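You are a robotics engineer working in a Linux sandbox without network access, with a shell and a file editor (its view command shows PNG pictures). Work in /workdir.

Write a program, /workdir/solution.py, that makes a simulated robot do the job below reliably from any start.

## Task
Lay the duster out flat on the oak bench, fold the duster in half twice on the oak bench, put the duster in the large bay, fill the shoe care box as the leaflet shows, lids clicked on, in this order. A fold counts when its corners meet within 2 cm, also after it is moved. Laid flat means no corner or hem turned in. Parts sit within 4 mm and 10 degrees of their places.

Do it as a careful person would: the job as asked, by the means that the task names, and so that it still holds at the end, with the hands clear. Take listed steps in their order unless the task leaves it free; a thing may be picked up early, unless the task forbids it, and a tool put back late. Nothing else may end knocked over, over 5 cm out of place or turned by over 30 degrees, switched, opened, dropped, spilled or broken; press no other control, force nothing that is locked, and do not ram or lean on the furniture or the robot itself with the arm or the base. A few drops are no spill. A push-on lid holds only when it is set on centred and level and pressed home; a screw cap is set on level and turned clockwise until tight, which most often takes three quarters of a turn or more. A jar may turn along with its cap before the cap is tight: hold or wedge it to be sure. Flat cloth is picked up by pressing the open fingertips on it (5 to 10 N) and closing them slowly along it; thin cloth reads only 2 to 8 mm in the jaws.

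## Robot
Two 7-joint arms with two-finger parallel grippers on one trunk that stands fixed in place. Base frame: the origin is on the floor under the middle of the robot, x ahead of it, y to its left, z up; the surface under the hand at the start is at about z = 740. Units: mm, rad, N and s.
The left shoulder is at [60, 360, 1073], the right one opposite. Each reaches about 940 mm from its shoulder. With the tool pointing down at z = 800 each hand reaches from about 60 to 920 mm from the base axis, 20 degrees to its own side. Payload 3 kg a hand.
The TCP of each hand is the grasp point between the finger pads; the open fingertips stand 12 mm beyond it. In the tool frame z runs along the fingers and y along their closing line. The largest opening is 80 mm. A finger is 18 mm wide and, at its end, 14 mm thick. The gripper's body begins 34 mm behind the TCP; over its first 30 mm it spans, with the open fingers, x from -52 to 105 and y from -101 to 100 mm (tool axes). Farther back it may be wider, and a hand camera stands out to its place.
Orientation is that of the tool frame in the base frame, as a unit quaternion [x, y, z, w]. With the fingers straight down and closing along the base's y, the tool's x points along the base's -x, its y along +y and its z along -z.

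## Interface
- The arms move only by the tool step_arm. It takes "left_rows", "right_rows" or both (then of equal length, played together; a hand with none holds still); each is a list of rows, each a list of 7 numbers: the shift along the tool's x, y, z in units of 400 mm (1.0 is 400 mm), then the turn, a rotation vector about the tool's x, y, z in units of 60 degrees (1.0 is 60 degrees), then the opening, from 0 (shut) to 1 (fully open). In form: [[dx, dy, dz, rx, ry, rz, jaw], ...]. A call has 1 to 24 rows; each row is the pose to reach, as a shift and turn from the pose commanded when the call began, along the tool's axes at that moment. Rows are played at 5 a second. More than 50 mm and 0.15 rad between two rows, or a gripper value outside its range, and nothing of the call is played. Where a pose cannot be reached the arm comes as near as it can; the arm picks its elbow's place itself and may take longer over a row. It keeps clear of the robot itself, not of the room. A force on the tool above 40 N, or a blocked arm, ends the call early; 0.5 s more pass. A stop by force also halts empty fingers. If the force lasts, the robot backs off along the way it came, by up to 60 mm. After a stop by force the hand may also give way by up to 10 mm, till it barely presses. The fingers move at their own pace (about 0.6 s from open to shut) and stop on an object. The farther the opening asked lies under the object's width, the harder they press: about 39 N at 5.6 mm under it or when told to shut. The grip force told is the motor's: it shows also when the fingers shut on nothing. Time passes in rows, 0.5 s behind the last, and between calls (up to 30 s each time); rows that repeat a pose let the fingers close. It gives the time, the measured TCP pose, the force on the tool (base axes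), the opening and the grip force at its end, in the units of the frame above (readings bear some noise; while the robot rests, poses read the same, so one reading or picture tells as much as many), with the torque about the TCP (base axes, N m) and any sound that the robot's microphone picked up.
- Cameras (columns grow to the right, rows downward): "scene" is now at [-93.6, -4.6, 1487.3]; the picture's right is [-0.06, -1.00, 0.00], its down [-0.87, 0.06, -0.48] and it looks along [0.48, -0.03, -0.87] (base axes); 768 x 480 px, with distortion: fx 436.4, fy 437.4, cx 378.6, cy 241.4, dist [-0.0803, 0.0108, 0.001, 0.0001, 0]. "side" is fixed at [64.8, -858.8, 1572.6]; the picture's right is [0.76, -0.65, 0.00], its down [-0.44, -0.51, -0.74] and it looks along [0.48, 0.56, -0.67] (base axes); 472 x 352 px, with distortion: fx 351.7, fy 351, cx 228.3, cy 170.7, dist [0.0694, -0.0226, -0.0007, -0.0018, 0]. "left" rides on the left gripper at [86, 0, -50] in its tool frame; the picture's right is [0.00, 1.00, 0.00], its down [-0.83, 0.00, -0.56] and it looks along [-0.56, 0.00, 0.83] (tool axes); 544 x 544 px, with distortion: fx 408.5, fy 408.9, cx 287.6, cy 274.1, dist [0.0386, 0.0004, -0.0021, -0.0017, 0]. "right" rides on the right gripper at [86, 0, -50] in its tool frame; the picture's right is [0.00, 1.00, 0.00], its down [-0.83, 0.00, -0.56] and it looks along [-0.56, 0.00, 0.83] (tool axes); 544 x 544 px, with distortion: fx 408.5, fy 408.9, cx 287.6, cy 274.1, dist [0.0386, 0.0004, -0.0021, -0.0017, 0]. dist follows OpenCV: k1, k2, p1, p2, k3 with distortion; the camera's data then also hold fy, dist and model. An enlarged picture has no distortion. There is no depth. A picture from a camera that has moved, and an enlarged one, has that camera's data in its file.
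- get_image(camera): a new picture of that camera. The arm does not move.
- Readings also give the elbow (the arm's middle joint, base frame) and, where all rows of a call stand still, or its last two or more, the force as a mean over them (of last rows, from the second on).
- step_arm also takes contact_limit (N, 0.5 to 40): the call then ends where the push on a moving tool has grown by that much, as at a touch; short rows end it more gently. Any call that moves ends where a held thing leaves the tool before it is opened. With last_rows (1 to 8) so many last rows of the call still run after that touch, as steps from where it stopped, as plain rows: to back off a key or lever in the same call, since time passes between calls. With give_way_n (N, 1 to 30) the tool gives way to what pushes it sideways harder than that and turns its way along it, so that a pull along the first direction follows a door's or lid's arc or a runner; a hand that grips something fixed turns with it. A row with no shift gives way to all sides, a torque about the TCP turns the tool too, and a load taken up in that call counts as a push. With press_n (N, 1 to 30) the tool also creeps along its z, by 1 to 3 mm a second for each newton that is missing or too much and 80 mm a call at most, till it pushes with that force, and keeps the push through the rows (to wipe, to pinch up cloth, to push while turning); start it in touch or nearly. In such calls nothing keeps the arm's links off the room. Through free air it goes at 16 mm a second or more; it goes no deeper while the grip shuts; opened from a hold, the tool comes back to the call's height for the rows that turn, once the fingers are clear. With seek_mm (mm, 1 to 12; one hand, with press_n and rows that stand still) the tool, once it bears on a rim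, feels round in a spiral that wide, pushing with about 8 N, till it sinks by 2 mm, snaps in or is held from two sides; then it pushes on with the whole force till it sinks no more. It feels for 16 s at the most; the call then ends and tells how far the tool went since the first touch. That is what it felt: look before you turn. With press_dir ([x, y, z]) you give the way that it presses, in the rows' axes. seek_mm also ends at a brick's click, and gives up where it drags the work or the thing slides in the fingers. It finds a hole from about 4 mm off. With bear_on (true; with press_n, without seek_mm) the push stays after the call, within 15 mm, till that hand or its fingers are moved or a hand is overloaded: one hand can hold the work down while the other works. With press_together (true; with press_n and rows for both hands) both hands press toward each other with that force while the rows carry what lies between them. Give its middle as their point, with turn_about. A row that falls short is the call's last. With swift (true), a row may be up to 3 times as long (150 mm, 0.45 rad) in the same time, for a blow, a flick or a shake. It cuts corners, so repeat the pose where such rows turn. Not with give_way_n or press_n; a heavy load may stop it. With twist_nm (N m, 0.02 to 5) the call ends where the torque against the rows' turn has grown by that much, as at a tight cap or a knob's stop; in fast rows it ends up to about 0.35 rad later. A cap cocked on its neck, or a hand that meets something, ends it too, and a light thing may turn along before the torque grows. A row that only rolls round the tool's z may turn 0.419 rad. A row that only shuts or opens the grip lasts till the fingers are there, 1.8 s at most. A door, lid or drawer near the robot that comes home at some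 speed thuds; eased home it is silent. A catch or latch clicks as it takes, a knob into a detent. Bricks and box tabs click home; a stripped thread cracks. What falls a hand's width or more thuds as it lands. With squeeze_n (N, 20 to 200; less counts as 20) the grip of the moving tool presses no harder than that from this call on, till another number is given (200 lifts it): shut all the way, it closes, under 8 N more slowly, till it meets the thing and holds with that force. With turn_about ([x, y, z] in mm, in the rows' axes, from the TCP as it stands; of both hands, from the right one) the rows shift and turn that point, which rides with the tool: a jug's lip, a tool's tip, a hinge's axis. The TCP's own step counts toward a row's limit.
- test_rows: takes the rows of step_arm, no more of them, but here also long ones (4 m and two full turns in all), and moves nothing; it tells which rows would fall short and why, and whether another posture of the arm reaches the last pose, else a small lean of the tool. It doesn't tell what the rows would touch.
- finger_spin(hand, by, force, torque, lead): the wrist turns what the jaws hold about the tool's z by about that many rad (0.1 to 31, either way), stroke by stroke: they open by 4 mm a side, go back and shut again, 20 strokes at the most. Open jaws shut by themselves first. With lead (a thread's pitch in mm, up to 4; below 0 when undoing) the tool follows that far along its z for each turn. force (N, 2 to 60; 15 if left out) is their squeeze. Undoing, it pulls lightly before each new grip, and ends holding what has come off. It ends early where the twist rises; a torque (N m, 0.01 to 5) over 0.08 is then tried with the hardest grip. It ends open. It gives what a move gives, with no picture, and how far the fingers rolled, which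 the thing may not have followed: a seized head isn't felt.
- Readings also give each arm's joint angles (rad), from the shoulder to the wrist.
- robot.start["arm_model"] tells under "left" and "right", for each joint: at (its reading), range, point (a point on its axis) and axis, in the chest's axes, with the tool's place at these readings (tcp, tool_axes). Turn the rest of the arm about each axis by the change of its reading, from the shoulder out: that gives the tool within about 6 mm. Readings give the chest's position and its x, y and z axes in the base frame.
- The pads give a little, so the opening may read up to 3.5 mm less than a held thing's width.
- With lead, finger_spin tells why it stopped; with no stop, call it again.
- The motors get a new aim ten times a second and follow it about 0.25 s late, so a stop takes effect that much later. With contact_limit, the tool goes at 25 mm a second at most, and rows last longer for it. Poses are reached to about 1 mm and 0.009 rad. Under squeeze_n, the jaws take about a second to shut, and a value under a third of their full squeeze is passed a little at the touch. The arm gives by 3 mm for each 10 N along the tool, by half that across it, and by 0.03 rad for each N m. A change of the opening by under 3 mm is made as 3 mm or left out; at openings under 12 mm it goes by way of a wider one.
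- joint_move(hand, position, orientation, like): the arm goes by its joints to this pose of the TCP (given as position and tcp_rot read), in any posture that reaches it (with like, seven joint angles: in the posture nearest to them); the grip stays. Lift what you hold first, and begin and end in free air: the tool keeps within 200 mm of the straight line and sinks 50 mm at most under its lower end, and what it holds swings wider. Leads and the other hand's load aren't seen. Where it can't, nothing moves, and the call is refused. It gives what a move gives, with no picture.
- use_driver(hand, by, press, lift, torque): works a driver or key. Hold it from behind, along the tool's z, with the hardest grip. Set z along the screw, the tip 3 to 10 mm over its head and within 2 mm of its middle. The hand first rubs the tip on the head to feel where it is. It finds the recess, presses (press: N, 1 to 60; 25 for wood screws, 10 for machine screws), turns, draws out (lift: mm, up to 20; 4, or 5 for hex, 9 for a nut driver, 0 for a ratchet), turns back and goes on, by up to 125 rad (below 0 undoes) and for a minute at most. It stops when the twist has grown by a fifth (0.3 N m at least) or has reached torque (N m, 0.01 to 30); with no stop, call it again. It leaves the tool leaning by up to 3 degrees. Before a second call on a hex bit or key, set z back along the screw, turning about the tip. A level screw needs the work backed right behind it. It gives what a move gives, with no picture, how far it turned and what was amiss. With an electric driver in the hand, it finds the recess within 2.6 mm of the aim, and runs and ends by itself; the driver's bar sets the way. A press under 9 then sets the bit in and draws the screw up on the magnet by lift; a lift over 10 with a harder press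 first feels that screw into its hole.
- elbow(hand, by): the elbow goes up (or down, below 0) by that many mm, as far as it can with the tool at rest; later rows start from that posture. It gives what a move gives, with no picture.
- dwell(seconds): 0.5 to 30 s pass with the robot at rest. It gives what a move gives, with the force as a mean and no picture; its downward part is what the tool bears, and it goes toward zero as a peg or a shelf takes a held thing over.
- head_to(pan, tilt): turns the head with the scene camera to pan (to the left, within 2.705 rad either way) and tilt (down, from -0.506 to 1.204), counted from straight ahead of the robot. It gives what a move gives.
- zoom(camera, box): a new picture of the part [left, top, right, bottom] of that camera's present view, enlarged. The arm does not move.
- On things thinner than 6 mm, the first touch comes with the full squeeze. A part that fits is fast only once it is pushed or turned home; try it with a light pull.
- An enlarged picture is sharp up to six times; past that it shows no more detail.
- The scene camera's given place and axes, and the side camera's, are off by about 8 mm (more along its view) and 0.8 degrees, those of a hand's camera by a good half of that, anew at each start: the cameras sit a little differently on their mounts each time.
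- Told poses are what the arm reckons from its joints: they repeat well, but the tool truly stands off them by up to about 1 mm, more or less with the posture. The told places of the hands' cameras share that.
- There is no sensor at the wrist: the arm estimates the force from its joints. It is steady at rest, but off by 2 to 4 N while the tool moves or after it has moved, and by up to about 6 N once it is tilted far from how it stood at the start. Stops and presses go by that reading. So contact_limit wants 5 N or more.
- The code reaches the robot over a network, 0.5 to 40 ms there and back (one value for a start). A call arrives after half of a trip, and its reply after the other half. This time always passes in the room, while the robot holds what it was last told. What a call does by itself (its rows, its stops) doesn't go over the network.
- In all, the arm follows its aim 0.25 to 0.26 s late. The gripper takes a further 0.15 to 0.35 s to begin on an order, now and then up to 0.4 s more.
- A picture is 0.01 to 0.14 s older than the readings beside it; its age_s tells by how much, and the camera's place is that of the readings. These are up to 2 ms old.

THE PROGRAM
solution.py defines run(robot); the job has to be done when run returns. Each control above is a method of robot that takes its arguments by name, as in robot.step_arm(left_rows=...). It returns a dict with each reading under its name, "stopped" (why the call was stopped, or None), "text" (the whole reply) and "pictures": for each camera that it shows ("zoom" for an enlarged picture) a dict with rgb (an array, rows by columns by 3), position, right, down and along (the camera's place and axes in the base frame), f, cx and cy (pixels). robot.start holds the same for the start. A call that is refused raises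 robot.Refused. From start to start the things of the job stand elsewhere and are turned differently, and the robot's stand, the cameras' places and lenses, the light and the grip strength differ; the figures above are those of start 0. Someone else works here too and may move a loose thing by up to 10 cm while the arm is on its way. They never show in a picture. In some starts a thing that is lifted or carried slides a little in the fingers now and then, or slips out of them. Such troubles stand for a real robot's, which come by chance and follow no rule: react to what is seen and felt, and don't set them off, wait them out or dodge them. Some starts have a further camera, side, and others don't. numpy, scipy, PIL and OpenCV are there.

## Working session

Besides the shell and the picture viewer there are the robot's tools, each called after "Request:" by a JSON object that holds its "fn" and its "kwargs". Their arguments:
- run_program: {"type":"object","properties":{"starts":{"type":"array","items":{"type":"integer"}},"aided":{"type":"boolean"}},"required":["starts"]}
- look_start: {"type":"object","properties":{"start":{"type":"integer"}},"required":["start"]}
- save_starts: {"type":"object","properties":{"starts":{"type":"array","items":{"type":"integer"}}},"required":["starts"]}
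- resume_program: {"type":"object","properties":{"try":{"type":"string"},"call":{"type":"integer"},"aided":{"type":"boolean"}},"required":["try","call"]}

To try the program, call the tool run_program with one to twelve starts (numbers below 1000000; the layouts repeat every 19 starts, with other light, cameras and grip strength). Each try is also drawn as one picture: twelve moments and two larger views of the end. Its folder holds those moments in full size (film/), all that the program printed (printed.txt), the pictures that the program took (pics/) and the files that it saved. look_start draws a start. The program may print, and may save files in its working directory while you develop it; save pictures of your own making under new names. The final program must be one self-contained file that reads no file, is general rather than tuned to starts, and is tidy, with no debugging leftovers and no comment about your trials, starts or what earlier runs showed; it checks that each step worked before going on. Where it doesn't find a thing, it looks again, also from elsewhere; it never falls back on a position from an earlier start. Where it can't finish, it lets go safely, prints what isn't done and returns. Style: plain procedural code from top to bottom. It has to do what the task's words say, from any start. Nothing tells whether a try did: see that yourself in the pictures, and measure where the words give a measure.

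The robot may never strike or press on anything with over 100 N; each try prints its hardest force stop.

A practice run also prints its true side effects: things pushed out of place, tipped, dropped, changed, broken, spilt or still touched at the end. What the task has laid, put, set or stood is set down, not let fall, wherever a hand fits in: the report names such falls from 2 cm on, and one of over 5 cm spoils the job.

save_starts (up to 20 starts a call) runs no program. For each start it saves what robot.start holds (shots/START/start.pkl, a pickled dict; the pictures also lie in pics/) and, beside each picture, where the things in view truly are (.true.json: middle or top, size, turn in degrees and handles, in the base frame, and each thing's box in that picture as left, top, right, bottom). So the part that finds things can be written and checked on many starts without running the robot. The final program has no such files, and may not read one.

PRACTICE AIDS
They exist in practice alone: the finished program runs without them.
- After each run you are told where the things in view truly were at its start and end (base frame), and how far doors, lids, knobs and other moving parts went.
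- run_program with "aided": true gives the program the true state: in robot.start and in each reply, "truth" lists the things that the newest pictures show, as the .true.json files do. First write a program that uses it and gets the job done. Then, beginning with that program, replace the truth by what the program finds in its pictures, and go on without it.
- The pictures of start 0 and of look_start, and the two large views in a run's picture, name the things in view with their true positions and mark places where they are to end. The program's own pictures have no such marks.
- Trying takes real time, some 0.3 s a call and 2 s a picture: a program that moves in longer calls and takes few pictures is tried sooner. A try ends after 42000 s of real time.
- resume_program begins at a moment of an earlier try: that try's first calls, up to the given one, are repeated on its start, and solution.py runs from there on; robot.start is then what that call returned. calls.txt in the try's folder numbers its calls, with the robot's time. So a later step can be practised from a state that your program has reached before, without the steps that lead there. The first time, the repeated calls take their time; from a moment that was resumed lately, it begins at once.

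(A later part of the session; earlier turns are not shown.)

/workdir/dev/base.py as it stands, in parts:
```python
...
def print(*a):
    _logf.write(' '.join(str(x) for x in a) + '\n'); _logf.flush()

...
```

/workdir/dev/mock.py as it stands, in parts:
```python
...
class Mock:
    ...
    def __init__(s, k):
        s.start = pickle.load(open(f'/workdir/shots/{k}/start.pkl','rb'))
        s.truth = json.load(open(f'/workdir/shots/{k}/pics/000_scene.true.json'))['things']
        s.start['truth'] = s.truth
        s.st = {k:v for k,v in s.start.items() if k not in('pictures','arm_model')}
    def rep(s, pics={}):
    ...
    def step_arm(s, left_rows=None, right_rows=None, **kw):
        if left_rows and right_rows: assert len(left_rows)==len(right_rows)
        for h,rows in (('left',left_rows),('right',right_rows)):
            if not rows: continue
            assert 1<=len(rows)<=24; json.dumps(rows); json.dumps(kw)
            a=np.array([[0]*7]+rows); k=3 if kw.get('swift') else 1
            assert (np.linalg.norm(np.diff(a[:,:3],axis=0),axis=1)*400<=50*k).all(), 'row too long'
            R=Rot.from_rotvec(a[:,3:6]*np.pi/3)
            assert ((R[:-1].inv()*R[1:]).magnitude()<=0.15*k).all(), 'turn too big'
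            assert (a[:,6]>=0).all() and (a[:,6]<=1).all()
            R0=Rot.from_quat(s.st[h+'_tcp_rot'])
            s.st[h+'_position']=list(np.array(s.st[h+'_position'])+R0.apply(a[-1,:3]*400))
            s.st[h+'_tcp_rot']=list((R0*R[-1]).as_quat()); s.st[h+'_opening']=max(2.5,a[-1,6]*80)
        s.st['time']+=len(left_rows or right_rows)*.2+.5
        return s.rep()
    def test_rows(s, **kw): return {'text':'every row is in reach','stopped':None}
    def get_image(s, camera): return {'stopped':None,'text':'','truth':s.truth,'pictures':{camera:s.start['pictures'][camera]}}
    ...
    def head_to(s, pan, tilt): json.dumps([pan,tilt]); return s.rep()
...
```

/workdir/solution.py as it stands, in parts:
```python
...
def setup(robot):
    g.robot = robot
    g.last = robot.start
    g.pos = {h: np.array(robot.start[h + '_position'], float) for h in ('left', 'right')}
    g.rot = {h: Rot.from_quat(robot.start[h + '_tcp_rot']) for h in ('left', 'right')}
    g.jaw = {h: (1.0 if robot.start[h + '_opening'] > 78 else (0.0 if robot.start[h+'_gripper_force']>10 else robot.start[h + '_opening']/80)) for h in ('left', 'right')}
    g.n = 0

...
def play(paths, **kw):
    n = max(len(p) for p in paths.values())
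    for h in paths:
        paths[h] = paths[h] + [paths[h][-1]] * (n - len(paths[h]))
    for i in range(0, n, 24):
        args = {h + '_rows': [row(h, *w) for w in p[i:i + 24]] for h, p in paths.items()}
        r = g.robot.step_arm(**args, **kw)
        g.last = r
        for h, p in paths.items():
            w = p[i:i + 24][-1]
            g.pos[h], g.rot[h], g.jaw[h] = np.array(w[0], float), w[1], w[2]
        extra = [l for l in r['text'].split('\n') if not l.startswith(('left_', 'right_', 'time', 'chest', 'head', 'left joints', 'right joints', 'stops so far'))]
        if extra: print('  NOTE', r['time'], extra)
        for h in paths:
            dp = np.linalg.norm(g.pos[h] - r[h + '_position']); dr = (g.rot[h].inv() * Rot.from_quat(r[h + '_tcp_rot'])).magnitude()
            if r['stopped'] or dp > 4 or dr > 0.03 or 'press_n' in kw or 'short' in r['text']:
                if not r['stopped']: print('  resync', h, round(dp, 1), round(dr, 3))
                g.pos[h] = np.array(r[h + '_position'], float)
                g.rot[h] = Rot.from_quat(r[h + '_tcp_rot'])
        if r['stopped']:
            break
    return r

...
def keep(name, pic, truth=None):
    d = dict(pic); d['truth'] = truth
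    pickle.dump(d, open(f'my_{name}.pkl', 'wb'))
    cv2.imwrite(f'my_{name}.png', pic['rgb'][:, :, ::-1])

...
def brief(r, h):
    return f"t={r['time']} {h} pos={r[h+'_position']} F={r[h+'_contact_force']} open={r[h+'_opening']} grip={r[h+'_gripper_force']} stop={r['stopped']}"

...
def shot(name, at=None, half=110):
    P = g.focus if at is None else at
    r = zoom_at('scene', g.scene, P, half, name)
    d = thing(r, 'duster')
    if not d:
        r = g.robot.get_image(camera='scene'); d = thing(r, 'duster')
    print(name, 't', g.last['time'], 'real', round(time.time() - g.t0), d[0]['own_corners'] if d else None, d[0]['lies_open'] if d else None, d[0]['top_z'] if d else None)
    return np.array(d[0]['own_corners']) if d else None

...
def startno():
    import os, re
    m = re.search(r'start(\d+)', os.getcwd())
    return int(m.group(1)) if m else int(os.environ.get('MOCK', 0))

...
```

View /workdir/tmp/a.png

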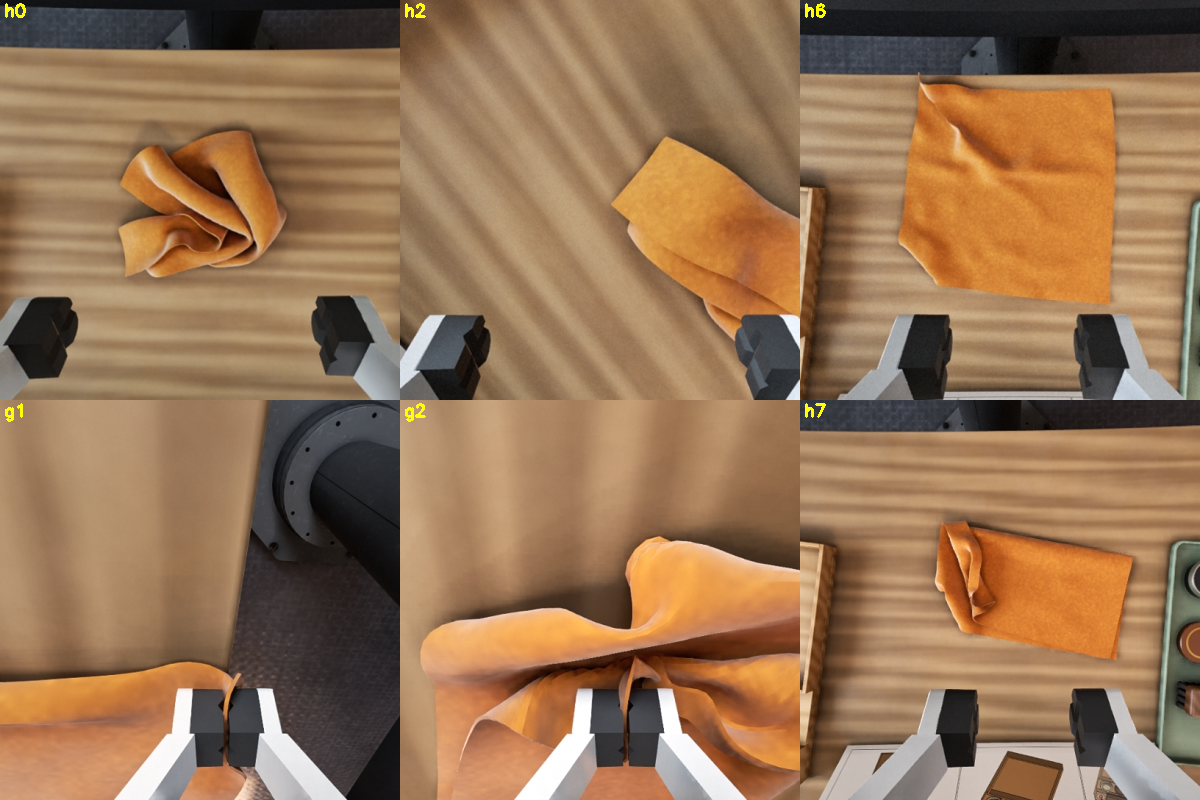

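```bash
cd /workdir; python3 -c "
import json,pickle,numpy as np
for k in range(19):
    T={}
    for cam in ('scene','side','left','right'):
        try: t=json.load(open(f'shots/{k}/pics/000_{cam}.true.json'))['things']
        except: continue
        for x in t: T.setdefault(x['name'],[]); T[x['name']]+=[x] if all(y.get('centre',0)!=x.get('centre',0) for y in T[x['name']]) else []
    b=T['oak bench'][0]['top']; bx=T.get('shoe care box',[{'centre':[0,0],'yaw':0}])[0]; tr=T.get('polish tray',[{'centre':[0,0],'yaw':0}])[0]
    print(k,'B',b[:2],'box',bx['centre'][:2],bx['yaw'],'d',np.subtract(bx['centre'][:2],b[:2]),'tray',np.subtract(tr['centre'][:2],b[:2]),tr['yaw'],'daub',[d['centre'][:2] for d in T.get('polish dauber',[])])
"
```

```text
0 B [645.0, -62.0] box [550.0, -412.0] -96.0 d [ -95. -350.] tray [-69. 377.] -94.0 daub [[692.0, 326.0], [697.0, 386.0]]
1 B [745.0, -162.0] box [608.0, -490.0] -82.0 d [-137. -328.] tray [-81. 352.] -91.0 daub [[779.0, 209.0], [779.0, 269.0]]
2 B [745.0, 38.0] box [679.0, -268.0] -98.0 d [ -66. -306.] tray [-745.  -38.] 0 daub [[775.0, 388.0], [775.0, 448.0]]
3 B [745.0, -62.0] box [629.0, -370.0] -105.0 d [-116. -308.] tray [-70. 354.] -91.0 daub [[790.0, 310.0], [791.0, 370.0]]
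4 B [695.0, -12.0] box [599.0, -350.0] -97.0 d [ -96. -338.] tray [-85. 331.] -90.0 daub [[725.0, 339.0], [725.0, 399.0]]
5 B [695.0, 38.0] box [602.0, -311.0] -97.0 d [ -93. -349.] tray [-82. 344.] -95.0 daub [[729.0, 392.0], [734.0, 452.0]]
6 B [645.0, -12.0] box [535.0, -346.0] -121.0 d [-110. -334.] tray [-72. 357.] -90.0 daub [[688.0, 366.0], [688.0, 426.0]]
7 B [645.0, -62.0] box [522.0, -345.0] -117.0 d [-123. -283.] tray [-52. 367.] -91.0 daub [[709.0, 324.0], [709.0, 384.0]]
8 B [645.0, -62.0] box [505.0, -391.0] -102.0 d [-140. -329.] tray [-72. 358.] -94.0 daub [[689.0, 307.0], [693.0, 367.0]]
9 B [695.0, 38.0] box [609.0, -296.0] -121.0 d [ -86. -334.] tray [-53. 366.] -93.0 daub [[758.0, 418.0], [761.0, 478.0]]
10 B [695.0, 38.0] box [615.0, -304.0] -112.0 d [ -80. -342.] tray [-53. 353.] -92.0 daub [[758.0, 407.0], [760.0, 467.0]]
11 B [645.0, -112.0] box [534.0, -382.0] -117.0 d [-111. -270.] tray [-71. 362.] -87.0 daub [[688.0, 276.0], [685.0, 336.0]]
12 B [645.0, -162.0] box [515.0, -475.0] -115.0 d [-130. -313.] tray [-82. 351.] -94.0 daub [[680.0, 201.0], [684.0, 261.0]]
13 B [695.0, -62.0] box [607.0, -409.0] -86.0 d [ -88. -347.] tray [-84. 343.] -93.0 daub [[727.0, 296.0], [730.0, 356.0]]
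14 B [645.0, -62.0] box [560.0, -389.0] -91.0 d [ -85. -327.] tray [-60. 361.] -94.0 daub [[701.0, 311.0], [705.0, 371.0]]
15 B [795.0, -12.0] box [664.0, -274.0] -112.0 d [-131. -262.] tray [-77. 367.] -98.0 daub [[835.0, 359.0], [843.0, 418.0]]
16 B [645.0, -62.0] box [519.0, -372.0] -97.0 d [-126. -310.] tray [-71. 347.] -94.0 daub [[690.0, 297.0], [695.0, 356.0]]
17 B [695.0, -12.0] box [593.0, -347.0] -99.0 d [-102. -335.] tray [-67. 358.] -82.0 daub [[739.0, 382.0], [730.0, 442.0]]
18 B [695.0, 38.0] box [563.0, -268.0] -100.0 d [-132. -306.] tray [-68. 378.] -99.0 daub [[744.0, 416.0], [754.0, 476.0]]
```

```bash
cd /workdir
cat > dev/lib.py <<'EOF'
import numpy as np, cv2, json, pickle, time, os, re
from types import SimpleNamespace
from scipy.spatial.transform import Rotation as Rot

DOWN = Rot.from_quat([0, 1, 0, 0])
HANDS = ('left', 'right')
g = SimpleNamespace()
_logf = open('log.txt', 'w')
def print(*a):
    _logf.write(' '.join(str(np.round(x, 1).tolist()) if isinstance(x, np.ndarray) else str(x) for x in a) + '\n'); _logf.flush()

def setup(robot):
    g.robot, g.last, g.t0 = robot, robot.start, time.time()
    g.jaw = {h: (1.0 if robot.start[h + '_opening'] > 78 else (0.0 if robot.start[h+'_gripper_force']>10 else robot.start[h + '_opening']/80)) for h in HANDS}

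def pos(h): return np.array(g.last[h + '_position'], float)
def rot(h): return Rot.from_quat(g.last[h + '_tcp_rot'])
def ori(yaw=0., pitch=0., roll=0.):
    return Rot.from_euler('ZYX', [yaw, -pitch, roll], degrees=True) * DOWN
def unit(a): return np.array([np.cos(np.radians(a)), np.sin(np.radians(a)), 0.])
def angle(v): return float(np.degrees(np.arctan2(v[1], v[0])))
def wrap(a, c=0., span=360.): return (a - c + span / 2) % span - span / 2 + c
def at(p, z): return np.array([p[0], p[1], z], float)

def row(h, p, R, jaw):
    back = rot(h).inv()
    return [float(v) for v in (*back.apply(np.asarray(p) - pos(h)) / 400, *(back * R).as_rotvec() / np.radians(60), jaw)]

def play(paths, **kw):
    n = max(len(p) for p in paths.values())
    paths = {h: p + [p[-1]] * (n - len(p)) for h, p in paths.items()}
    for i in range(0, n, 24):
        r = g.last = g.robot.step_arm(**{h + '_rows': [row(h, *w) for w in p[i:i + 24]] for h, p in paths.items()}, **kw)
        for h, p in paths.items(): g.jaw[h] = p[i:i + 24][-1][2]
        extra = [l for l in r['text'].split('\n') if not l.startswith(('left_', 'right_', 'time', 'chest', 'head', 'left joints', 'right joints', 'stops so far'))]
        if extra: print('  NOTE', r['time'], [e[:200] for e in extra])
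        if r['stopped'] or 'out of reach' in r['text']: break
    return r

def count(p0, R0, p1, R1, step=42., turn=0.135):
    return int(max(1, np.ceil(np.linalg.norm(np.subtract(p1, p0)) / step), np.ceil((R0.inv() * R1).magnitude() / turn)))

def line(p0, R0, p1, R1, jaw, n):
    p0, p1 = np.asarray(p0, float), np.asarray(p1, float)
    w = (R0.inv() * R1).as_rotvec()
    return [(p0 + (p1 - p0) * k / n, R0 * Rot.from_rotvec(w * k / n), jaw) for k in range(1, n + 1)]

def go(ways, step=42., **kw):
    """ways: hand -> list of (p, R, jaw), None = as before"""
    now = {h: (pos(h), rot(h), g.jaw[h]) for h in ways}
    paths = {h: [] for h in ways}
    for k in range(len(next(iter(ways.values())))):
        to = {h: tuple(now[h][i] if v is None else v for i, v in enumerate(ways[h][k])) for h in ways}
        n = max(count(*now[h][:2], *to[h][:2], step) for h in ways)
        for h in ways: paths[h] += line(*now[h][:2], *to[h], n)
        now = to
    return play(paths, **kw)

def move(h, p=None, R=None, jaw=None, **kw): return go({h: [(p, R, jaw)]}, **kw)

def keep(name, pic, truth=None):
    d = dict(pic); d['truth'] = truth; d['state'] = {k: v for k, v in g.last.items() if k not in ('pictures', 'truth', 'text', 'arm_model')}
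    pickle.dump(d, open(f'my_{name}.pkl', 'wb'))
    cv2.imwrite(f'my_{name}.png', pic['rgb'][:, :, ::-1])
def snap(cam, name):
    r = g.robot.get_image(camera=cam); keep(name, r['pictures'][cam], r.get('truth')); return r
def zoom(cam, box, name):
    r = g.robot.zoom(camera=cam, box=[float(b) for b in box]); keep(name, r['pictures']['zoom'], r.get('truth')); return r
def project(pic, P):
    P = np.atleast_2d(np.asarray(P, float)) - pic['position']
    c = np.stack([P @ pic['right'], P @ pic['down'], P @ pic['along']], 1)
    x, y = c[:, 0] / c[:, 2], c[:, 1] / c[:, 2]
    if 'dist' in pic:
        k1, k2, p1, p2, k3 = pic['dist']
        r2 = x * x + y * y
        k = 1 + k1 * r2 + k2 * r2 ** 2 + k3 * r2 ** 3
        x, y = x * k + 2 * p1 * x * y + p2 * (r2 + 2 * x * x), y * k + p1 * (r2 + 2 * y * y) + 2 * p2 * x * y
    return np.stack([pic['f'] * x + pic['cx'], pic.get('fy', pic['f']) * y + pic['cy']], 1)
def zoom_at(cam, pic, P, half, name):
    u, v = project(pic, P)[0]
    H, W = pic['rgb'].shape[:2]
    hw, hh = half * W / H, half
    u = np.clip(u, hw, W - hw); v = np.clip(v, hh, H - hh)
    return zoom(cam, [u - hw, v - hh, u + hw, v + hh], name)
def thing(r, name):
    t = r['truth']; t = t['things'] if isinstance(t, dict) else t
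    return [x for x in t if x['name'] == name]
def brief(h):
    r = g.last
    return f"t={r['time']} {h} pos={r[h+'_position']} F={r[h+'_contact_force']} open={r[h+'_opening']} grip={r[h+'_gripper_force']}"
def shot(name, P=None, half=None):
    P = g.focus if P is None else P
    half = half or 230 * g.scene['f'] / np.linalg.norm(np.subtract(P, g.scene['position']))
    r = zoom_at('scene', g.scene, P, half, name)
    d = thing(r, 'duster')
    if not d: d = thing(g.robot.get_image(camera='scene'), 'duster')
    if not d: print(name, 'hidden'); return None
    c = np.array(d[0]['own_corners'])
    print(name, 't', g.last['time'], 'real', round(time.time() - g.t0), c.astype(int).tolist(), d[0]['lies_open'], d[0]['top_z'])
    return c
def startno():
    m = re.search(r'start(\d+)', os.getcwd())
    return int(m.group(1)) if m else int(os.environ.get('MOCK', 0))
def look(h, P, name, dist=330, yaw=0., pitch=-34.):
    R = ori(yaw, pitch)
    move(h, np.asarray(P) - R.apply([-0.56, 0, 0.83]) * dist - R.apply([86, 0, -50]), R)
    return snap(h, name)
def park():
    go({'left': [([480, 330, 1000], ori(), None)], 'right': [([480, -380, 1000], ori(), None)]})
# layout table for experiments only: Bx, By, y of the box's nearest corner, y of the tray's edge
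LAY = []
for B, bx, by, byaw, tr in [((645,-62),550,-412,-96,377),((745,-162),608,-490,-82,352),((745,38),679,-268,-98,355),((745,-62),629,-370,-105,354),((695,-12),599,-350,-97,331),((695,38),602,-311,-97,344),((645,-12),535,-346,-121,357),((645,-62),522,-345,-117,367),((645,-62),505,-391,-102,358),((695,38),609,-296,-121,366),((695,38),615,-304,-112,353),((645,-112),534,-382,-117,355),((645,-162),515,-475,-115,351),((695,-62),607,-409,-86,343),((645,-62),560,-389,-91,361),((795,-12),664,-274,-112,365),((645,-62),519,-372,-97,347),((695,-12),593,-347,-99,340),((695,38),563,-268,-100,375)]:
    a = np.radians(byaw + 90)
    LAY.append((B[0], B[1], by + 160 * abs(np.sin(a)) + 105 * np.cos(a), B[1] + tr - 120, bx, by, byaw))
EOF
cat > dev/e6.py <<'EOF'
def test(name, W):
    r = g.robot.test_rows(**{h + '_rows': [row(h, p, R, 0.5) for p, R in W[h]] for h in W})
    return 'ok' if 'every row' in r['text'] else r['text'][:260]
def run(robot):
    setup(robot); park()
    for k in (0, 1, 2, 3, 5, 6, 11, 12, 13, 15):
        Bx, By, yb, yt = LAY[k][:4]
        cy = yb + 150 + min((yt - yb - 300) / 2, 35)
        xf, xn = Bx - 68, Bx - 368
        print(k, 'cy', round(cy), 'gap', round(yt - yb))
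        for far in HANDS:
            near = 'left' if far == 'right' else 'right'
            W = {h: [([x, cy + dy, z], ori()) for dy, z in ((-150, 900), (-150, 755), (-75, 840), (0, 865), (75, 840), (140, 760))] for h, x in ((far, xf - 14), (near, xn + 14))}
            print('  fold1 far', far, test('', W))
        for pl, pr in ((0, 0), (0, 8), (0, 15)):
            W = {h: [([x, cy + 75 + s * 61, z], ori(-90 * s, p)) for x, z in ((xf, 900), (xf, 755), (xf - 150, 865), (xn, 762))] for h, s, p in (('left', 1, pl), ('right', -1, pr))}
            print('  fold2', pl, pr, test('', W))
        for yaw in (90, -90):
            W = {h: [([x, cy + s * 136, z], ori(yaw * s)) for x, z in ((xn, 900), (xn, 755), (xn + 80, 1070), (Bx - 410, 1070), (Bx - 410, 980), (Bx - 250, 820), (xf, 760))] for h, s in (('left', 1), ('right', -1))}
            print('  lay', yaw, test('', W))
EOF
cat dev/lib.py dev/e6.py > solution.py; python3 dev/mock.py 0
```

```text
0 ok 1.7
```

Request:
{"fn": "run_program", "kwargs": {"starts": [0], "aided": true}}

```text
start 0: the program ran to its end; ended at 2 s after 71 calls; force stops 0; side effects: none; picture: runs/008_start0/film.png
truly, at the start (base frame, mm): duster middle [439.0, -38.0, 758.0], its own corners [[504.0, -127.0, 757.0], [449.0, -74.0, 741.0], [364.0, -21.0, 741.0], [402.0, -136.0, 746.0]], 27% lying open; oak bench top [645.0, -62.0, 740.0], turned -90.0 degrees; large bay top [488.0, -406.0, 748.0], turned -96.0 degrees; shoe care box middle [550.0, -412.0, 758.0], turned -96.0 degrees; polish tin middle [471.0, 247.0, 755.0], turned -94.0 degrees; polish tin middle [482.0, 397.0, 755.0], turned -94.0 degrees; polish tin middle [476.0, 322.0, 755.0], turned -94.0 degrees; polish dauber middle [692.0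, 326.0, 790.0], turned -94.0 degrees; polish dauber middle [697.0, 386.0, 790.0], turned -94.0 degrees; shining brush middle [631.0, 270.0, 763.0], turned -94.0 degrees; polish lid middle [561.0, 316.0, 750.0], turned -94.0 degrees; polish lid middle [555.0, 241.0, 750.0], turned -94.0 degrees; polish lid middle [567.0, 390.0, 750.0], turned -94.0 degrees; polish tray middle [576.0, 315.0, 756.0], turned -94.0 degrees; shoe care leaflet middle [775.0, -62.0, 873.0], turned -90.0 degrees
truly, at the end (base frame, mm): duster middle [439.0, -38.0, 758.0], its own corners [[504.0, -127.0, 757.0], [449.0, -74.0, 741.0], [364.0, -21.0, 741.0], [402.0, -136.0, 746.0]], 27% lying open; oak bench top [645.0, -62.0, 740.0], turned -90.0 degrees; large bay top [488.0, -406.0, 748.0], turned -96.0 degrees; shoe care box middle [550.0, -412.0, 758.0], turned -96.0 degrees; polish tin middle [471.0, 247.0, 755.0], turned -94.0 degrees; polish tin middle [482.0, 397.0, 755.0], turned -94.0 degrees; polish tin middle [476.0, 322.0, 755.0], turned -94.0 degrees; polish dauber middle [692.0, 326.0, 790.0], turned -94.0 degrees; polish dauber middle [697.0, 386.0, 790.0], turned -94.0 degrees; shining brush middle [631.0, 270.0, 763.0], turned -94.0 degrees; polish lid middle [561.0, 316.0, 750.0], turned -94.0 degrees; polish lid middle [555.0, 241.0, 750.0], turned -94.0 degrees; polish lid middle [567.0, 390.0, 750.0], turned -94.0 degrees; polish tray middle [576.0, 315.0, 756.0], turned -94.0 degrees; yellow t-shirt middle [742.0, 549.0, 772.0], its own corners (two of the hem, then the upper outer ends) [[821.0, 553.0, 741.0], [749.0, 545.0, 741.0], [693.0, 648.0, 741.0], [796.0, 472.0, 741.0]], the middle of its top edge [658.0, 572.0, 745.0], 20% lying open
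```

```bash
cd /workdir; cut -c1-210 runs/008_start0/log.txt
```

```text
0 cy -106 gap 486
  fold1 far left right hand would fall short: row 2 (row 2: joint 2, 4 at its end (1 is at the shoulder); short by 145.0 mm and 0.0 rad; another posture of the arm reaches the last pose)
  fold1 far right ok
  fold2 0 0 ok
  fold2 0 8 ok
  fold2 0 15 left hand would fall short: row 4 (row 4: the arm would meet the other arm; short by 58.0 mm and 0.0 rad; another posture of the arm reaches the last pose)
  lay 90 left hand would fall short: row 6 (row 6: the arm would meet the other arm; short by 104.0 mm and 0.0 rad; another posture of the arm reaches the last pose)
right hand would fall short: row 1, 2, 3, 5 (row 1: joint 2, 4 at its end (1 is at the shoulder); short
  lay -90 right hand would fall short: row 1, 2, 5 (row 1: joint 2, 4 at its end (1 is at the shoulder); short by 14.0 mm and 0.07 rad; another posture of the arm reaches the last pose)
1 cy -179 gap 434
  fold1 far left left hand would fall short: row 1, 2, 3, 4 (row 1: the arm is stretched; short by 125.0 mm and 0.0 rad; another posture of the arm reaches the last pose)
  fold1 far right ok
  fold2 0 0 ok
  fold2 0 8 ok
  fold2 0 15 left hand would fall short: row 4 (row 4: the arm would meet the other arm; short by 50.0 mm and 0.0 rad; another posture of the arm reaches the last pose)
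  lay 90 ok
  lay -90 ok
2 cy 43 gap 415
  fold1 far left ok
  fold1 far right right hand would fall short: row 6 (row 6: the arm is stretched; short by 22.0 mm and 0.0 rad; no clear posture reaches the last pose from here; it does with the tool turned by [0.367, -0.367,
  fold2 0 0 ok
  fold2 0 8 ok
  fold2 0 15 ok
  lay 90 ok
  lay -90 ok
3 cy -42 gap 399
  fold1 far left left hand would fall short: row 1, 2 (row 1: the arm is stretched; short by 13.0 mm and 0.0 rad; another posture of the arm reaches the last pose)
  fold1 far right ok
  fold2 0 0 ok
  fold2 0 8 ok
  fold2 0 15 ok
  lay 90 ok
  lay -90 ok
5 cy -2 gap 449
  fold1 far left ok
  fold1 far right ok
  fold2 0 0 ok
  fold2 0 8 ok
  fold2 0 15 ok
  lay 90 left hand would fall short: row 2 (row 2: the arm would meet the other arm; short by 12.0 mm and 0.0 rad; another posture of the arm reaches the last pose)
right hand would fall short: row 2 (row 2: the arm would meet the other arm; short by 24.0 mm and 0.0 ra
  lay -90 ok
6 cy 11 gap 399
  fold1 far left ok
  fold1 far right ok
  fold2 0 0 ok
  fold2 0 8 ok
  fold2 0 15 ok
  lay 90 left hand would fall short: row 2, 7 (row 2: the arm would meet the other arm; short by 13.0 mm and 0.0 rad; another posture of the arm reaches the last pose)
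right hand would fall short: row 2 (row 2: the arm would meet the other arm; short by 14.0 mm and 0.0
  lay -90 ok
11 cy -46 gap 339
  fold1 far left ok
  fold1 far right ok
  fold2 0 0 ok
  fold2 0 8 ok
  fold2 0 15 ok
  lay 90 left hand would fall short: row 2, 7 (row 2: the arm would meet the other arm; short by 14.0 mm and 0.0 rad; another posture of the arm reaches the last pose)
right hand would fall short: row 2 (row 2: the arm would meet the other arm; short by 13.0 mm and 0.0
  lay -90 ok
12 cy -127 gap 381
  fold1 far left left hand would fall short: row 1, 2 (row 1: the arm is stretched; short by 7.0 mm and 0.0 rad; another posture of the arm reaches the last pose)
right hand would fall short: row 1, 2 (row 1: joint 2, 4 at its end (1 is at the shoulder); short by 13.0 mm and 0
  fold1 far right ok
  fold2 0 0 ok
  fold2 0 8 ok
  fold2 0 15 left hand would fall short: row 4 (row 4: the arm would meet the other arm; short by 81.0 mm and 0.0 rad; another posture of the arm reaches the last pose)
  lay 90 left hand would fall short: row 2, 3 (row 2: the arm would meet the other arm; short by 36.0 mm and 0.0 rad; another posture of the arm reaches the last pose)
right hand would fall short: row 1, 2, 3, 5, 6, 7 (row 1: joint 2, 4 at its end (1 is at the shoulder
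  lay -90 right hand would fall short: row 1, 2, 3, 4, 5, 6, 7 (row 1: joint 2, 4 at its end (1 is at the shoulder); short by 25.0 mm and 0.14 rad; another posture of the arm reaches the last pose)
13 cy -108 gap 454
  fold1 far left left hand would fall short: row 1, 2, 3 (row 1: the arm is stretched; short by 27.0 mm and 0.0 rad; another posture of the arm reaches the last pose)
  fold1 far right ok
  fold2 0 0 ok
  fold2 0 8 ok
  fold2 0 15 ok
  lay 90 left hand would fall short: row 6 (row 6: the arm would meet the other arm; short by 24.0 mm and 0.0 rad; another posture of the arm reaches the last pose)
right hand would fall short: row 6 (row 6: the arm would meet the other arm; short by 58.0 mm and 0.0 ra
  lay -90 ok
15 cy 58 gap 350
  fold1 far left ok
  fold1 far right left hand would fall short: row 1 (row 1: the arm would meet the other arm; short by 20.0 mm and 0.0 rad; another posture of the arm reaches the last pose)
right hand would fall short: row 5, 6 (row 5: the arm is stretched; short by 18.0 mm and 0.0 rad; no cle
  fold2 0 0 ok
  fold2 0 8 ok
  fold2 0 15 ok
  lay 90 ok
  lay -90 ok
```

```bash
cd /workdir; cat > dev/cl.py <<'EOF'
SH = {'left': np.array([60., 360., 1073.]), 'right': np.array([60., -360., 1073.])}
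SIDE = {'left': 1, 'right': -1}
def lean(h, p, R, rmin=380.):
    d = at(np.subtract(p, SH[h]), 0); r = np.linalg.norm(d)
    t = np.arcsin(np.clip((rmin - r) / 210, 0, 0.57)) - np.arcsin(np.clip((r - 770) / 210, 0, 0.5))
    return Rot.from_rotvec(np.cross([0, 0, 1], d / r) * t) * R

def pinch(t, w=40., press=7, z=756, top=815):
    go({h: [(at(p, top), R, w / 80), (at(p, z), R, w / 80)] for h, (p, R) in t.items()})
    play({h: [(pos(h), rot(h), w / 80)] * 3 + [(pos(h), rot(h), 0)] for h in t}, press_n=press, squeeze_n=60)
    for h in t: print('pinch', brief(h))

def lay(cy, edge, xf, yaw, span, tag):
    up = {h: pos(h) + [0, 0, 120] for h in HANDS}
    x0 = edge + 130
    go({h: [(up[h], lean(h, up[h], rot(h)), None), ([x0, cy + SIDE[h] * (span / 2 - 25), 1095], lean(h, [x0, cy + SIDE[h] * 120, 1095], ori(yaw[h])), None)] for h in HANDS}, step=38)
    go({h: [([x0, cy + SIDE[h] * 150, 1095], None, None)] for h in HANDS}, step=10, contact_limit=6)
    hw = (pos('left')[1] - pos('right')[1]) / 2 - 2
    print('span', round(2 * hw), brief('left'), brief('right'))
    shot(tag + 'h', [x0, cy, 930])
    way = [(edge - 25, 1095), (edge - 25, 985), (edge + 30, 900), (edge + 110, 830), (xf - 60, 795), (xf, 762)]
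    go({h: [(p, lean(h, p, ori(yaw[h])) if x < xf - 100 else ori(yaw[h]), None) for x, z in way for p in [[x, cy + SIDE[h] * hw, z]]] for h in HANDS}, step=32)
    print('laid', brief('left'), brief('right'))
    release(HANDS)

def release(hs, w=0.4):
    play({h: [(pos(h), rot(h), w)] * 2 + [(pos(h) + [0, 0, dz], rot(h), w) for dz in (20, 60, 100)] for h in hs})

def fold(G, T, R, peak=105., z1=763., n=16):
    paths = {h: [] for h in G}
    for h in G:
        for t in np.linspace(0, 1, n + 1)[1:]:
            p = G[h] + (T[h] - G[h]) * t; p[2] = 755 + (z1 - 755) * t + peak * max(0, np.sin(np.pi * t)) ** 0.9
            paths[h].append((p, R[h], 0))
    play(paths)
    for h in G: print('folded', brief(h))

def order(c):
    """near-left, far-left, far-right, near-right indices"""
    m = c.mean(0); k = [int(np.argmax((c - m) @ unit(a))) for a in (135, 45, -45, -135)]
    return k

def begin(robot):
    setup(robot)
    Bx, By, yb, yt = LAY[startno() % 19][:4]
    g.cy = float(np.clip(0, yb + 150 + min((yt - yb - 300) / 2, 25), yt - 150 - min((yt - yb - 300) / 2, 30)))
    g.edge, g.xf = Bx - 395, Bx - 72
    g.focus = np.array([Bx - 220, g.cy, 750])
    g.last = robot.head_to(pan=float(np.arctan2(g.cy, g.focus[0] + 90)), tilt=0.9)
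def clear():
    go({h: [(p, lean(h, p, rot(h)), None)] for h in HANDS for p in [[g.focus[0] + 40, g.cy + SIDE[h] * 330, 960]]})
EOF
cat > dev/e7.py <<'EOF'
STARTS = [2, 3, 4, 5, 6, 9, 10, 13, 15, 17, 18, 1]
def run(robot):
    begin(robot); V = STARTS.index(startno()); cy, edge, xf = g.cy, g.edge, g.xf
    c = np.array(thing(robot.start, 'duster')[0]['own_corners'])
    park(); g.scene = robot.get_image(camera='scene')['pictures']['scene']
    first = V % 2; i0, w0 = [(14, 40), (4, 36), (8, 30)][V // 2 % 3]; second = V // 6
    print('variant', first, i0, w0, second)
    def take0():
        P = c[0] - i0 * unit(-37); move('left', at(P, 900), ori(-127)); pinch({'left': (P, ori(-127))}, w=w0)
    def take3():
        P = c[3] - 12 * unit(-82); move('right', at(P, 900), ori(8)); pinch({'right': (P, ori(8))})
    if first == 0:
        take0(); go({'left': [(pos('left') + [0, 0, 70], None, None), (at(c[3] + [130, 170, 0], 850), ori(-70), None)]}, step=35)
        c = shot('a'); take3()
    else:
        take3(); go({'right': [(pos('right') + [0, 0, 70], None, None), (at(c[0] + [-130, -170, 0], 850), ori(45), None)]}, step=35)
        c = shot('a'); take0()
    lay(cy, edge, xf - 10, {'left': -45, 'right': 45}, 240, 'b')
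    clear(); c = shot('b')
    k = order(c)
    if second == 0:
        t = {h: (c[i] - SIDE[h] * 14 * unit(90) + 3 * unit(0), ori(-90 * SIDE[h])) for h, i in (('left', k[0]), ('right', k[3]))}
        yaw = {'left': -90, 'right': 90}
    else:
        t = {h: (c[i] - 12 * unit(45 * SIDE[h]), ori(-45 * SIDE[h])) for h, i in (('left', k[1]), ('right', k[2]))}
        yaw = {'left': -45, 'right': 45}
    go({h: [(at(p, 880), R, None)] for h, (p, R) in t.items()})
    pinch(t, w=44)
    lay(cy, edge, xf - 15, yaw, 270, 'c')
    clear(); c = shot('c')
    k = order(c)
    far = 'right' if cy < 0 else 'left'; near = 'left' if far == 'right' else 'right'
    u = at(c[k[0]] + c[k[1]] - c[k[2]] - c[k[3]], 0); u /= np.linalg.norm(u); a = angle(u) - 90; s = unit(a)
    ia, w, short = [(0, 50, 20), (4, 44, 20), (8, 36, 20), (0, 40, 14)][V % 4]
    G = {far: c[k[2]] + ia * u - 14 * s, near: c[k[3]] + ia * u + 14 * s}; R = {h: ori(a) for h in HANDS}
    go({h: [(at(G[h], 900), R[h], None)] for h in HANDS})
    pinch({h: (G[h], R[h]) for h in HANDS}, w=w)
    c = shot('d'); snap(near, 'd1')
    fold(G, {far: c[k[1]] - short * u - 14 * s, near: c[k[0]] - short * u + 14 * s}, R)
    shot('e'); snap(near, 'e1')
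    release(HANDS); clear(); c = shot('f')
    print('ERR1', ia, w, short, c[k[2]] - c[k[1]], c[k[3]] - c[k[0]])
    ia, w, short = [(0, 50, 20), (4, 44, 20), (8, 50, 25)][V % 3]
    Fl, Nl = (c[k[1]] + c[k[2]]) / 2, (c[k[0]] + c[k[3]]) / 2
    G = {'left': Fl - ia * s - 14 * u, 'right': Fl - ia * s - 134 * u}; R = {h: ori(a - 90 * SIDE[h]) for h in HANDS}
    go({h: [(at(G[h], 900), R[h], None)] for h in HANDS})
    pinch({h: (G[h], R[h]) for h in HANDS}, w=w, z=758)
    c = shot('g'); snap('left', 'g1'); Nl = (c[k[0]] + c[k[3]]) / 2
    fold(G, {'left': Nl + short * s - 14 * u, 'right': Nl + short * s - 134 * u}, R, z1=768)
    shot('h'); snap('left', 'h1')
    release(HANDS); clear(); c = shot('i')
    print('ERR2', ia, w, short, c - c[k[0]])
EOF
cat dev/lib.py dev/cl.py dev/e7.py > solution.py; python3 dev/mock.py 2 3 4 5 6 9 10 13 15 17 18 1
```

```text
2 ok 75.3
3 ok 75.3
4 ok 74.7
5 ok 74.5
6 ok 74.1
9 ok 75.3
10 ok 74.3
13 ok 74.7
15 ok 75.7
17 ok 75.3
18 ok 74.5
1 ok 75.1
```

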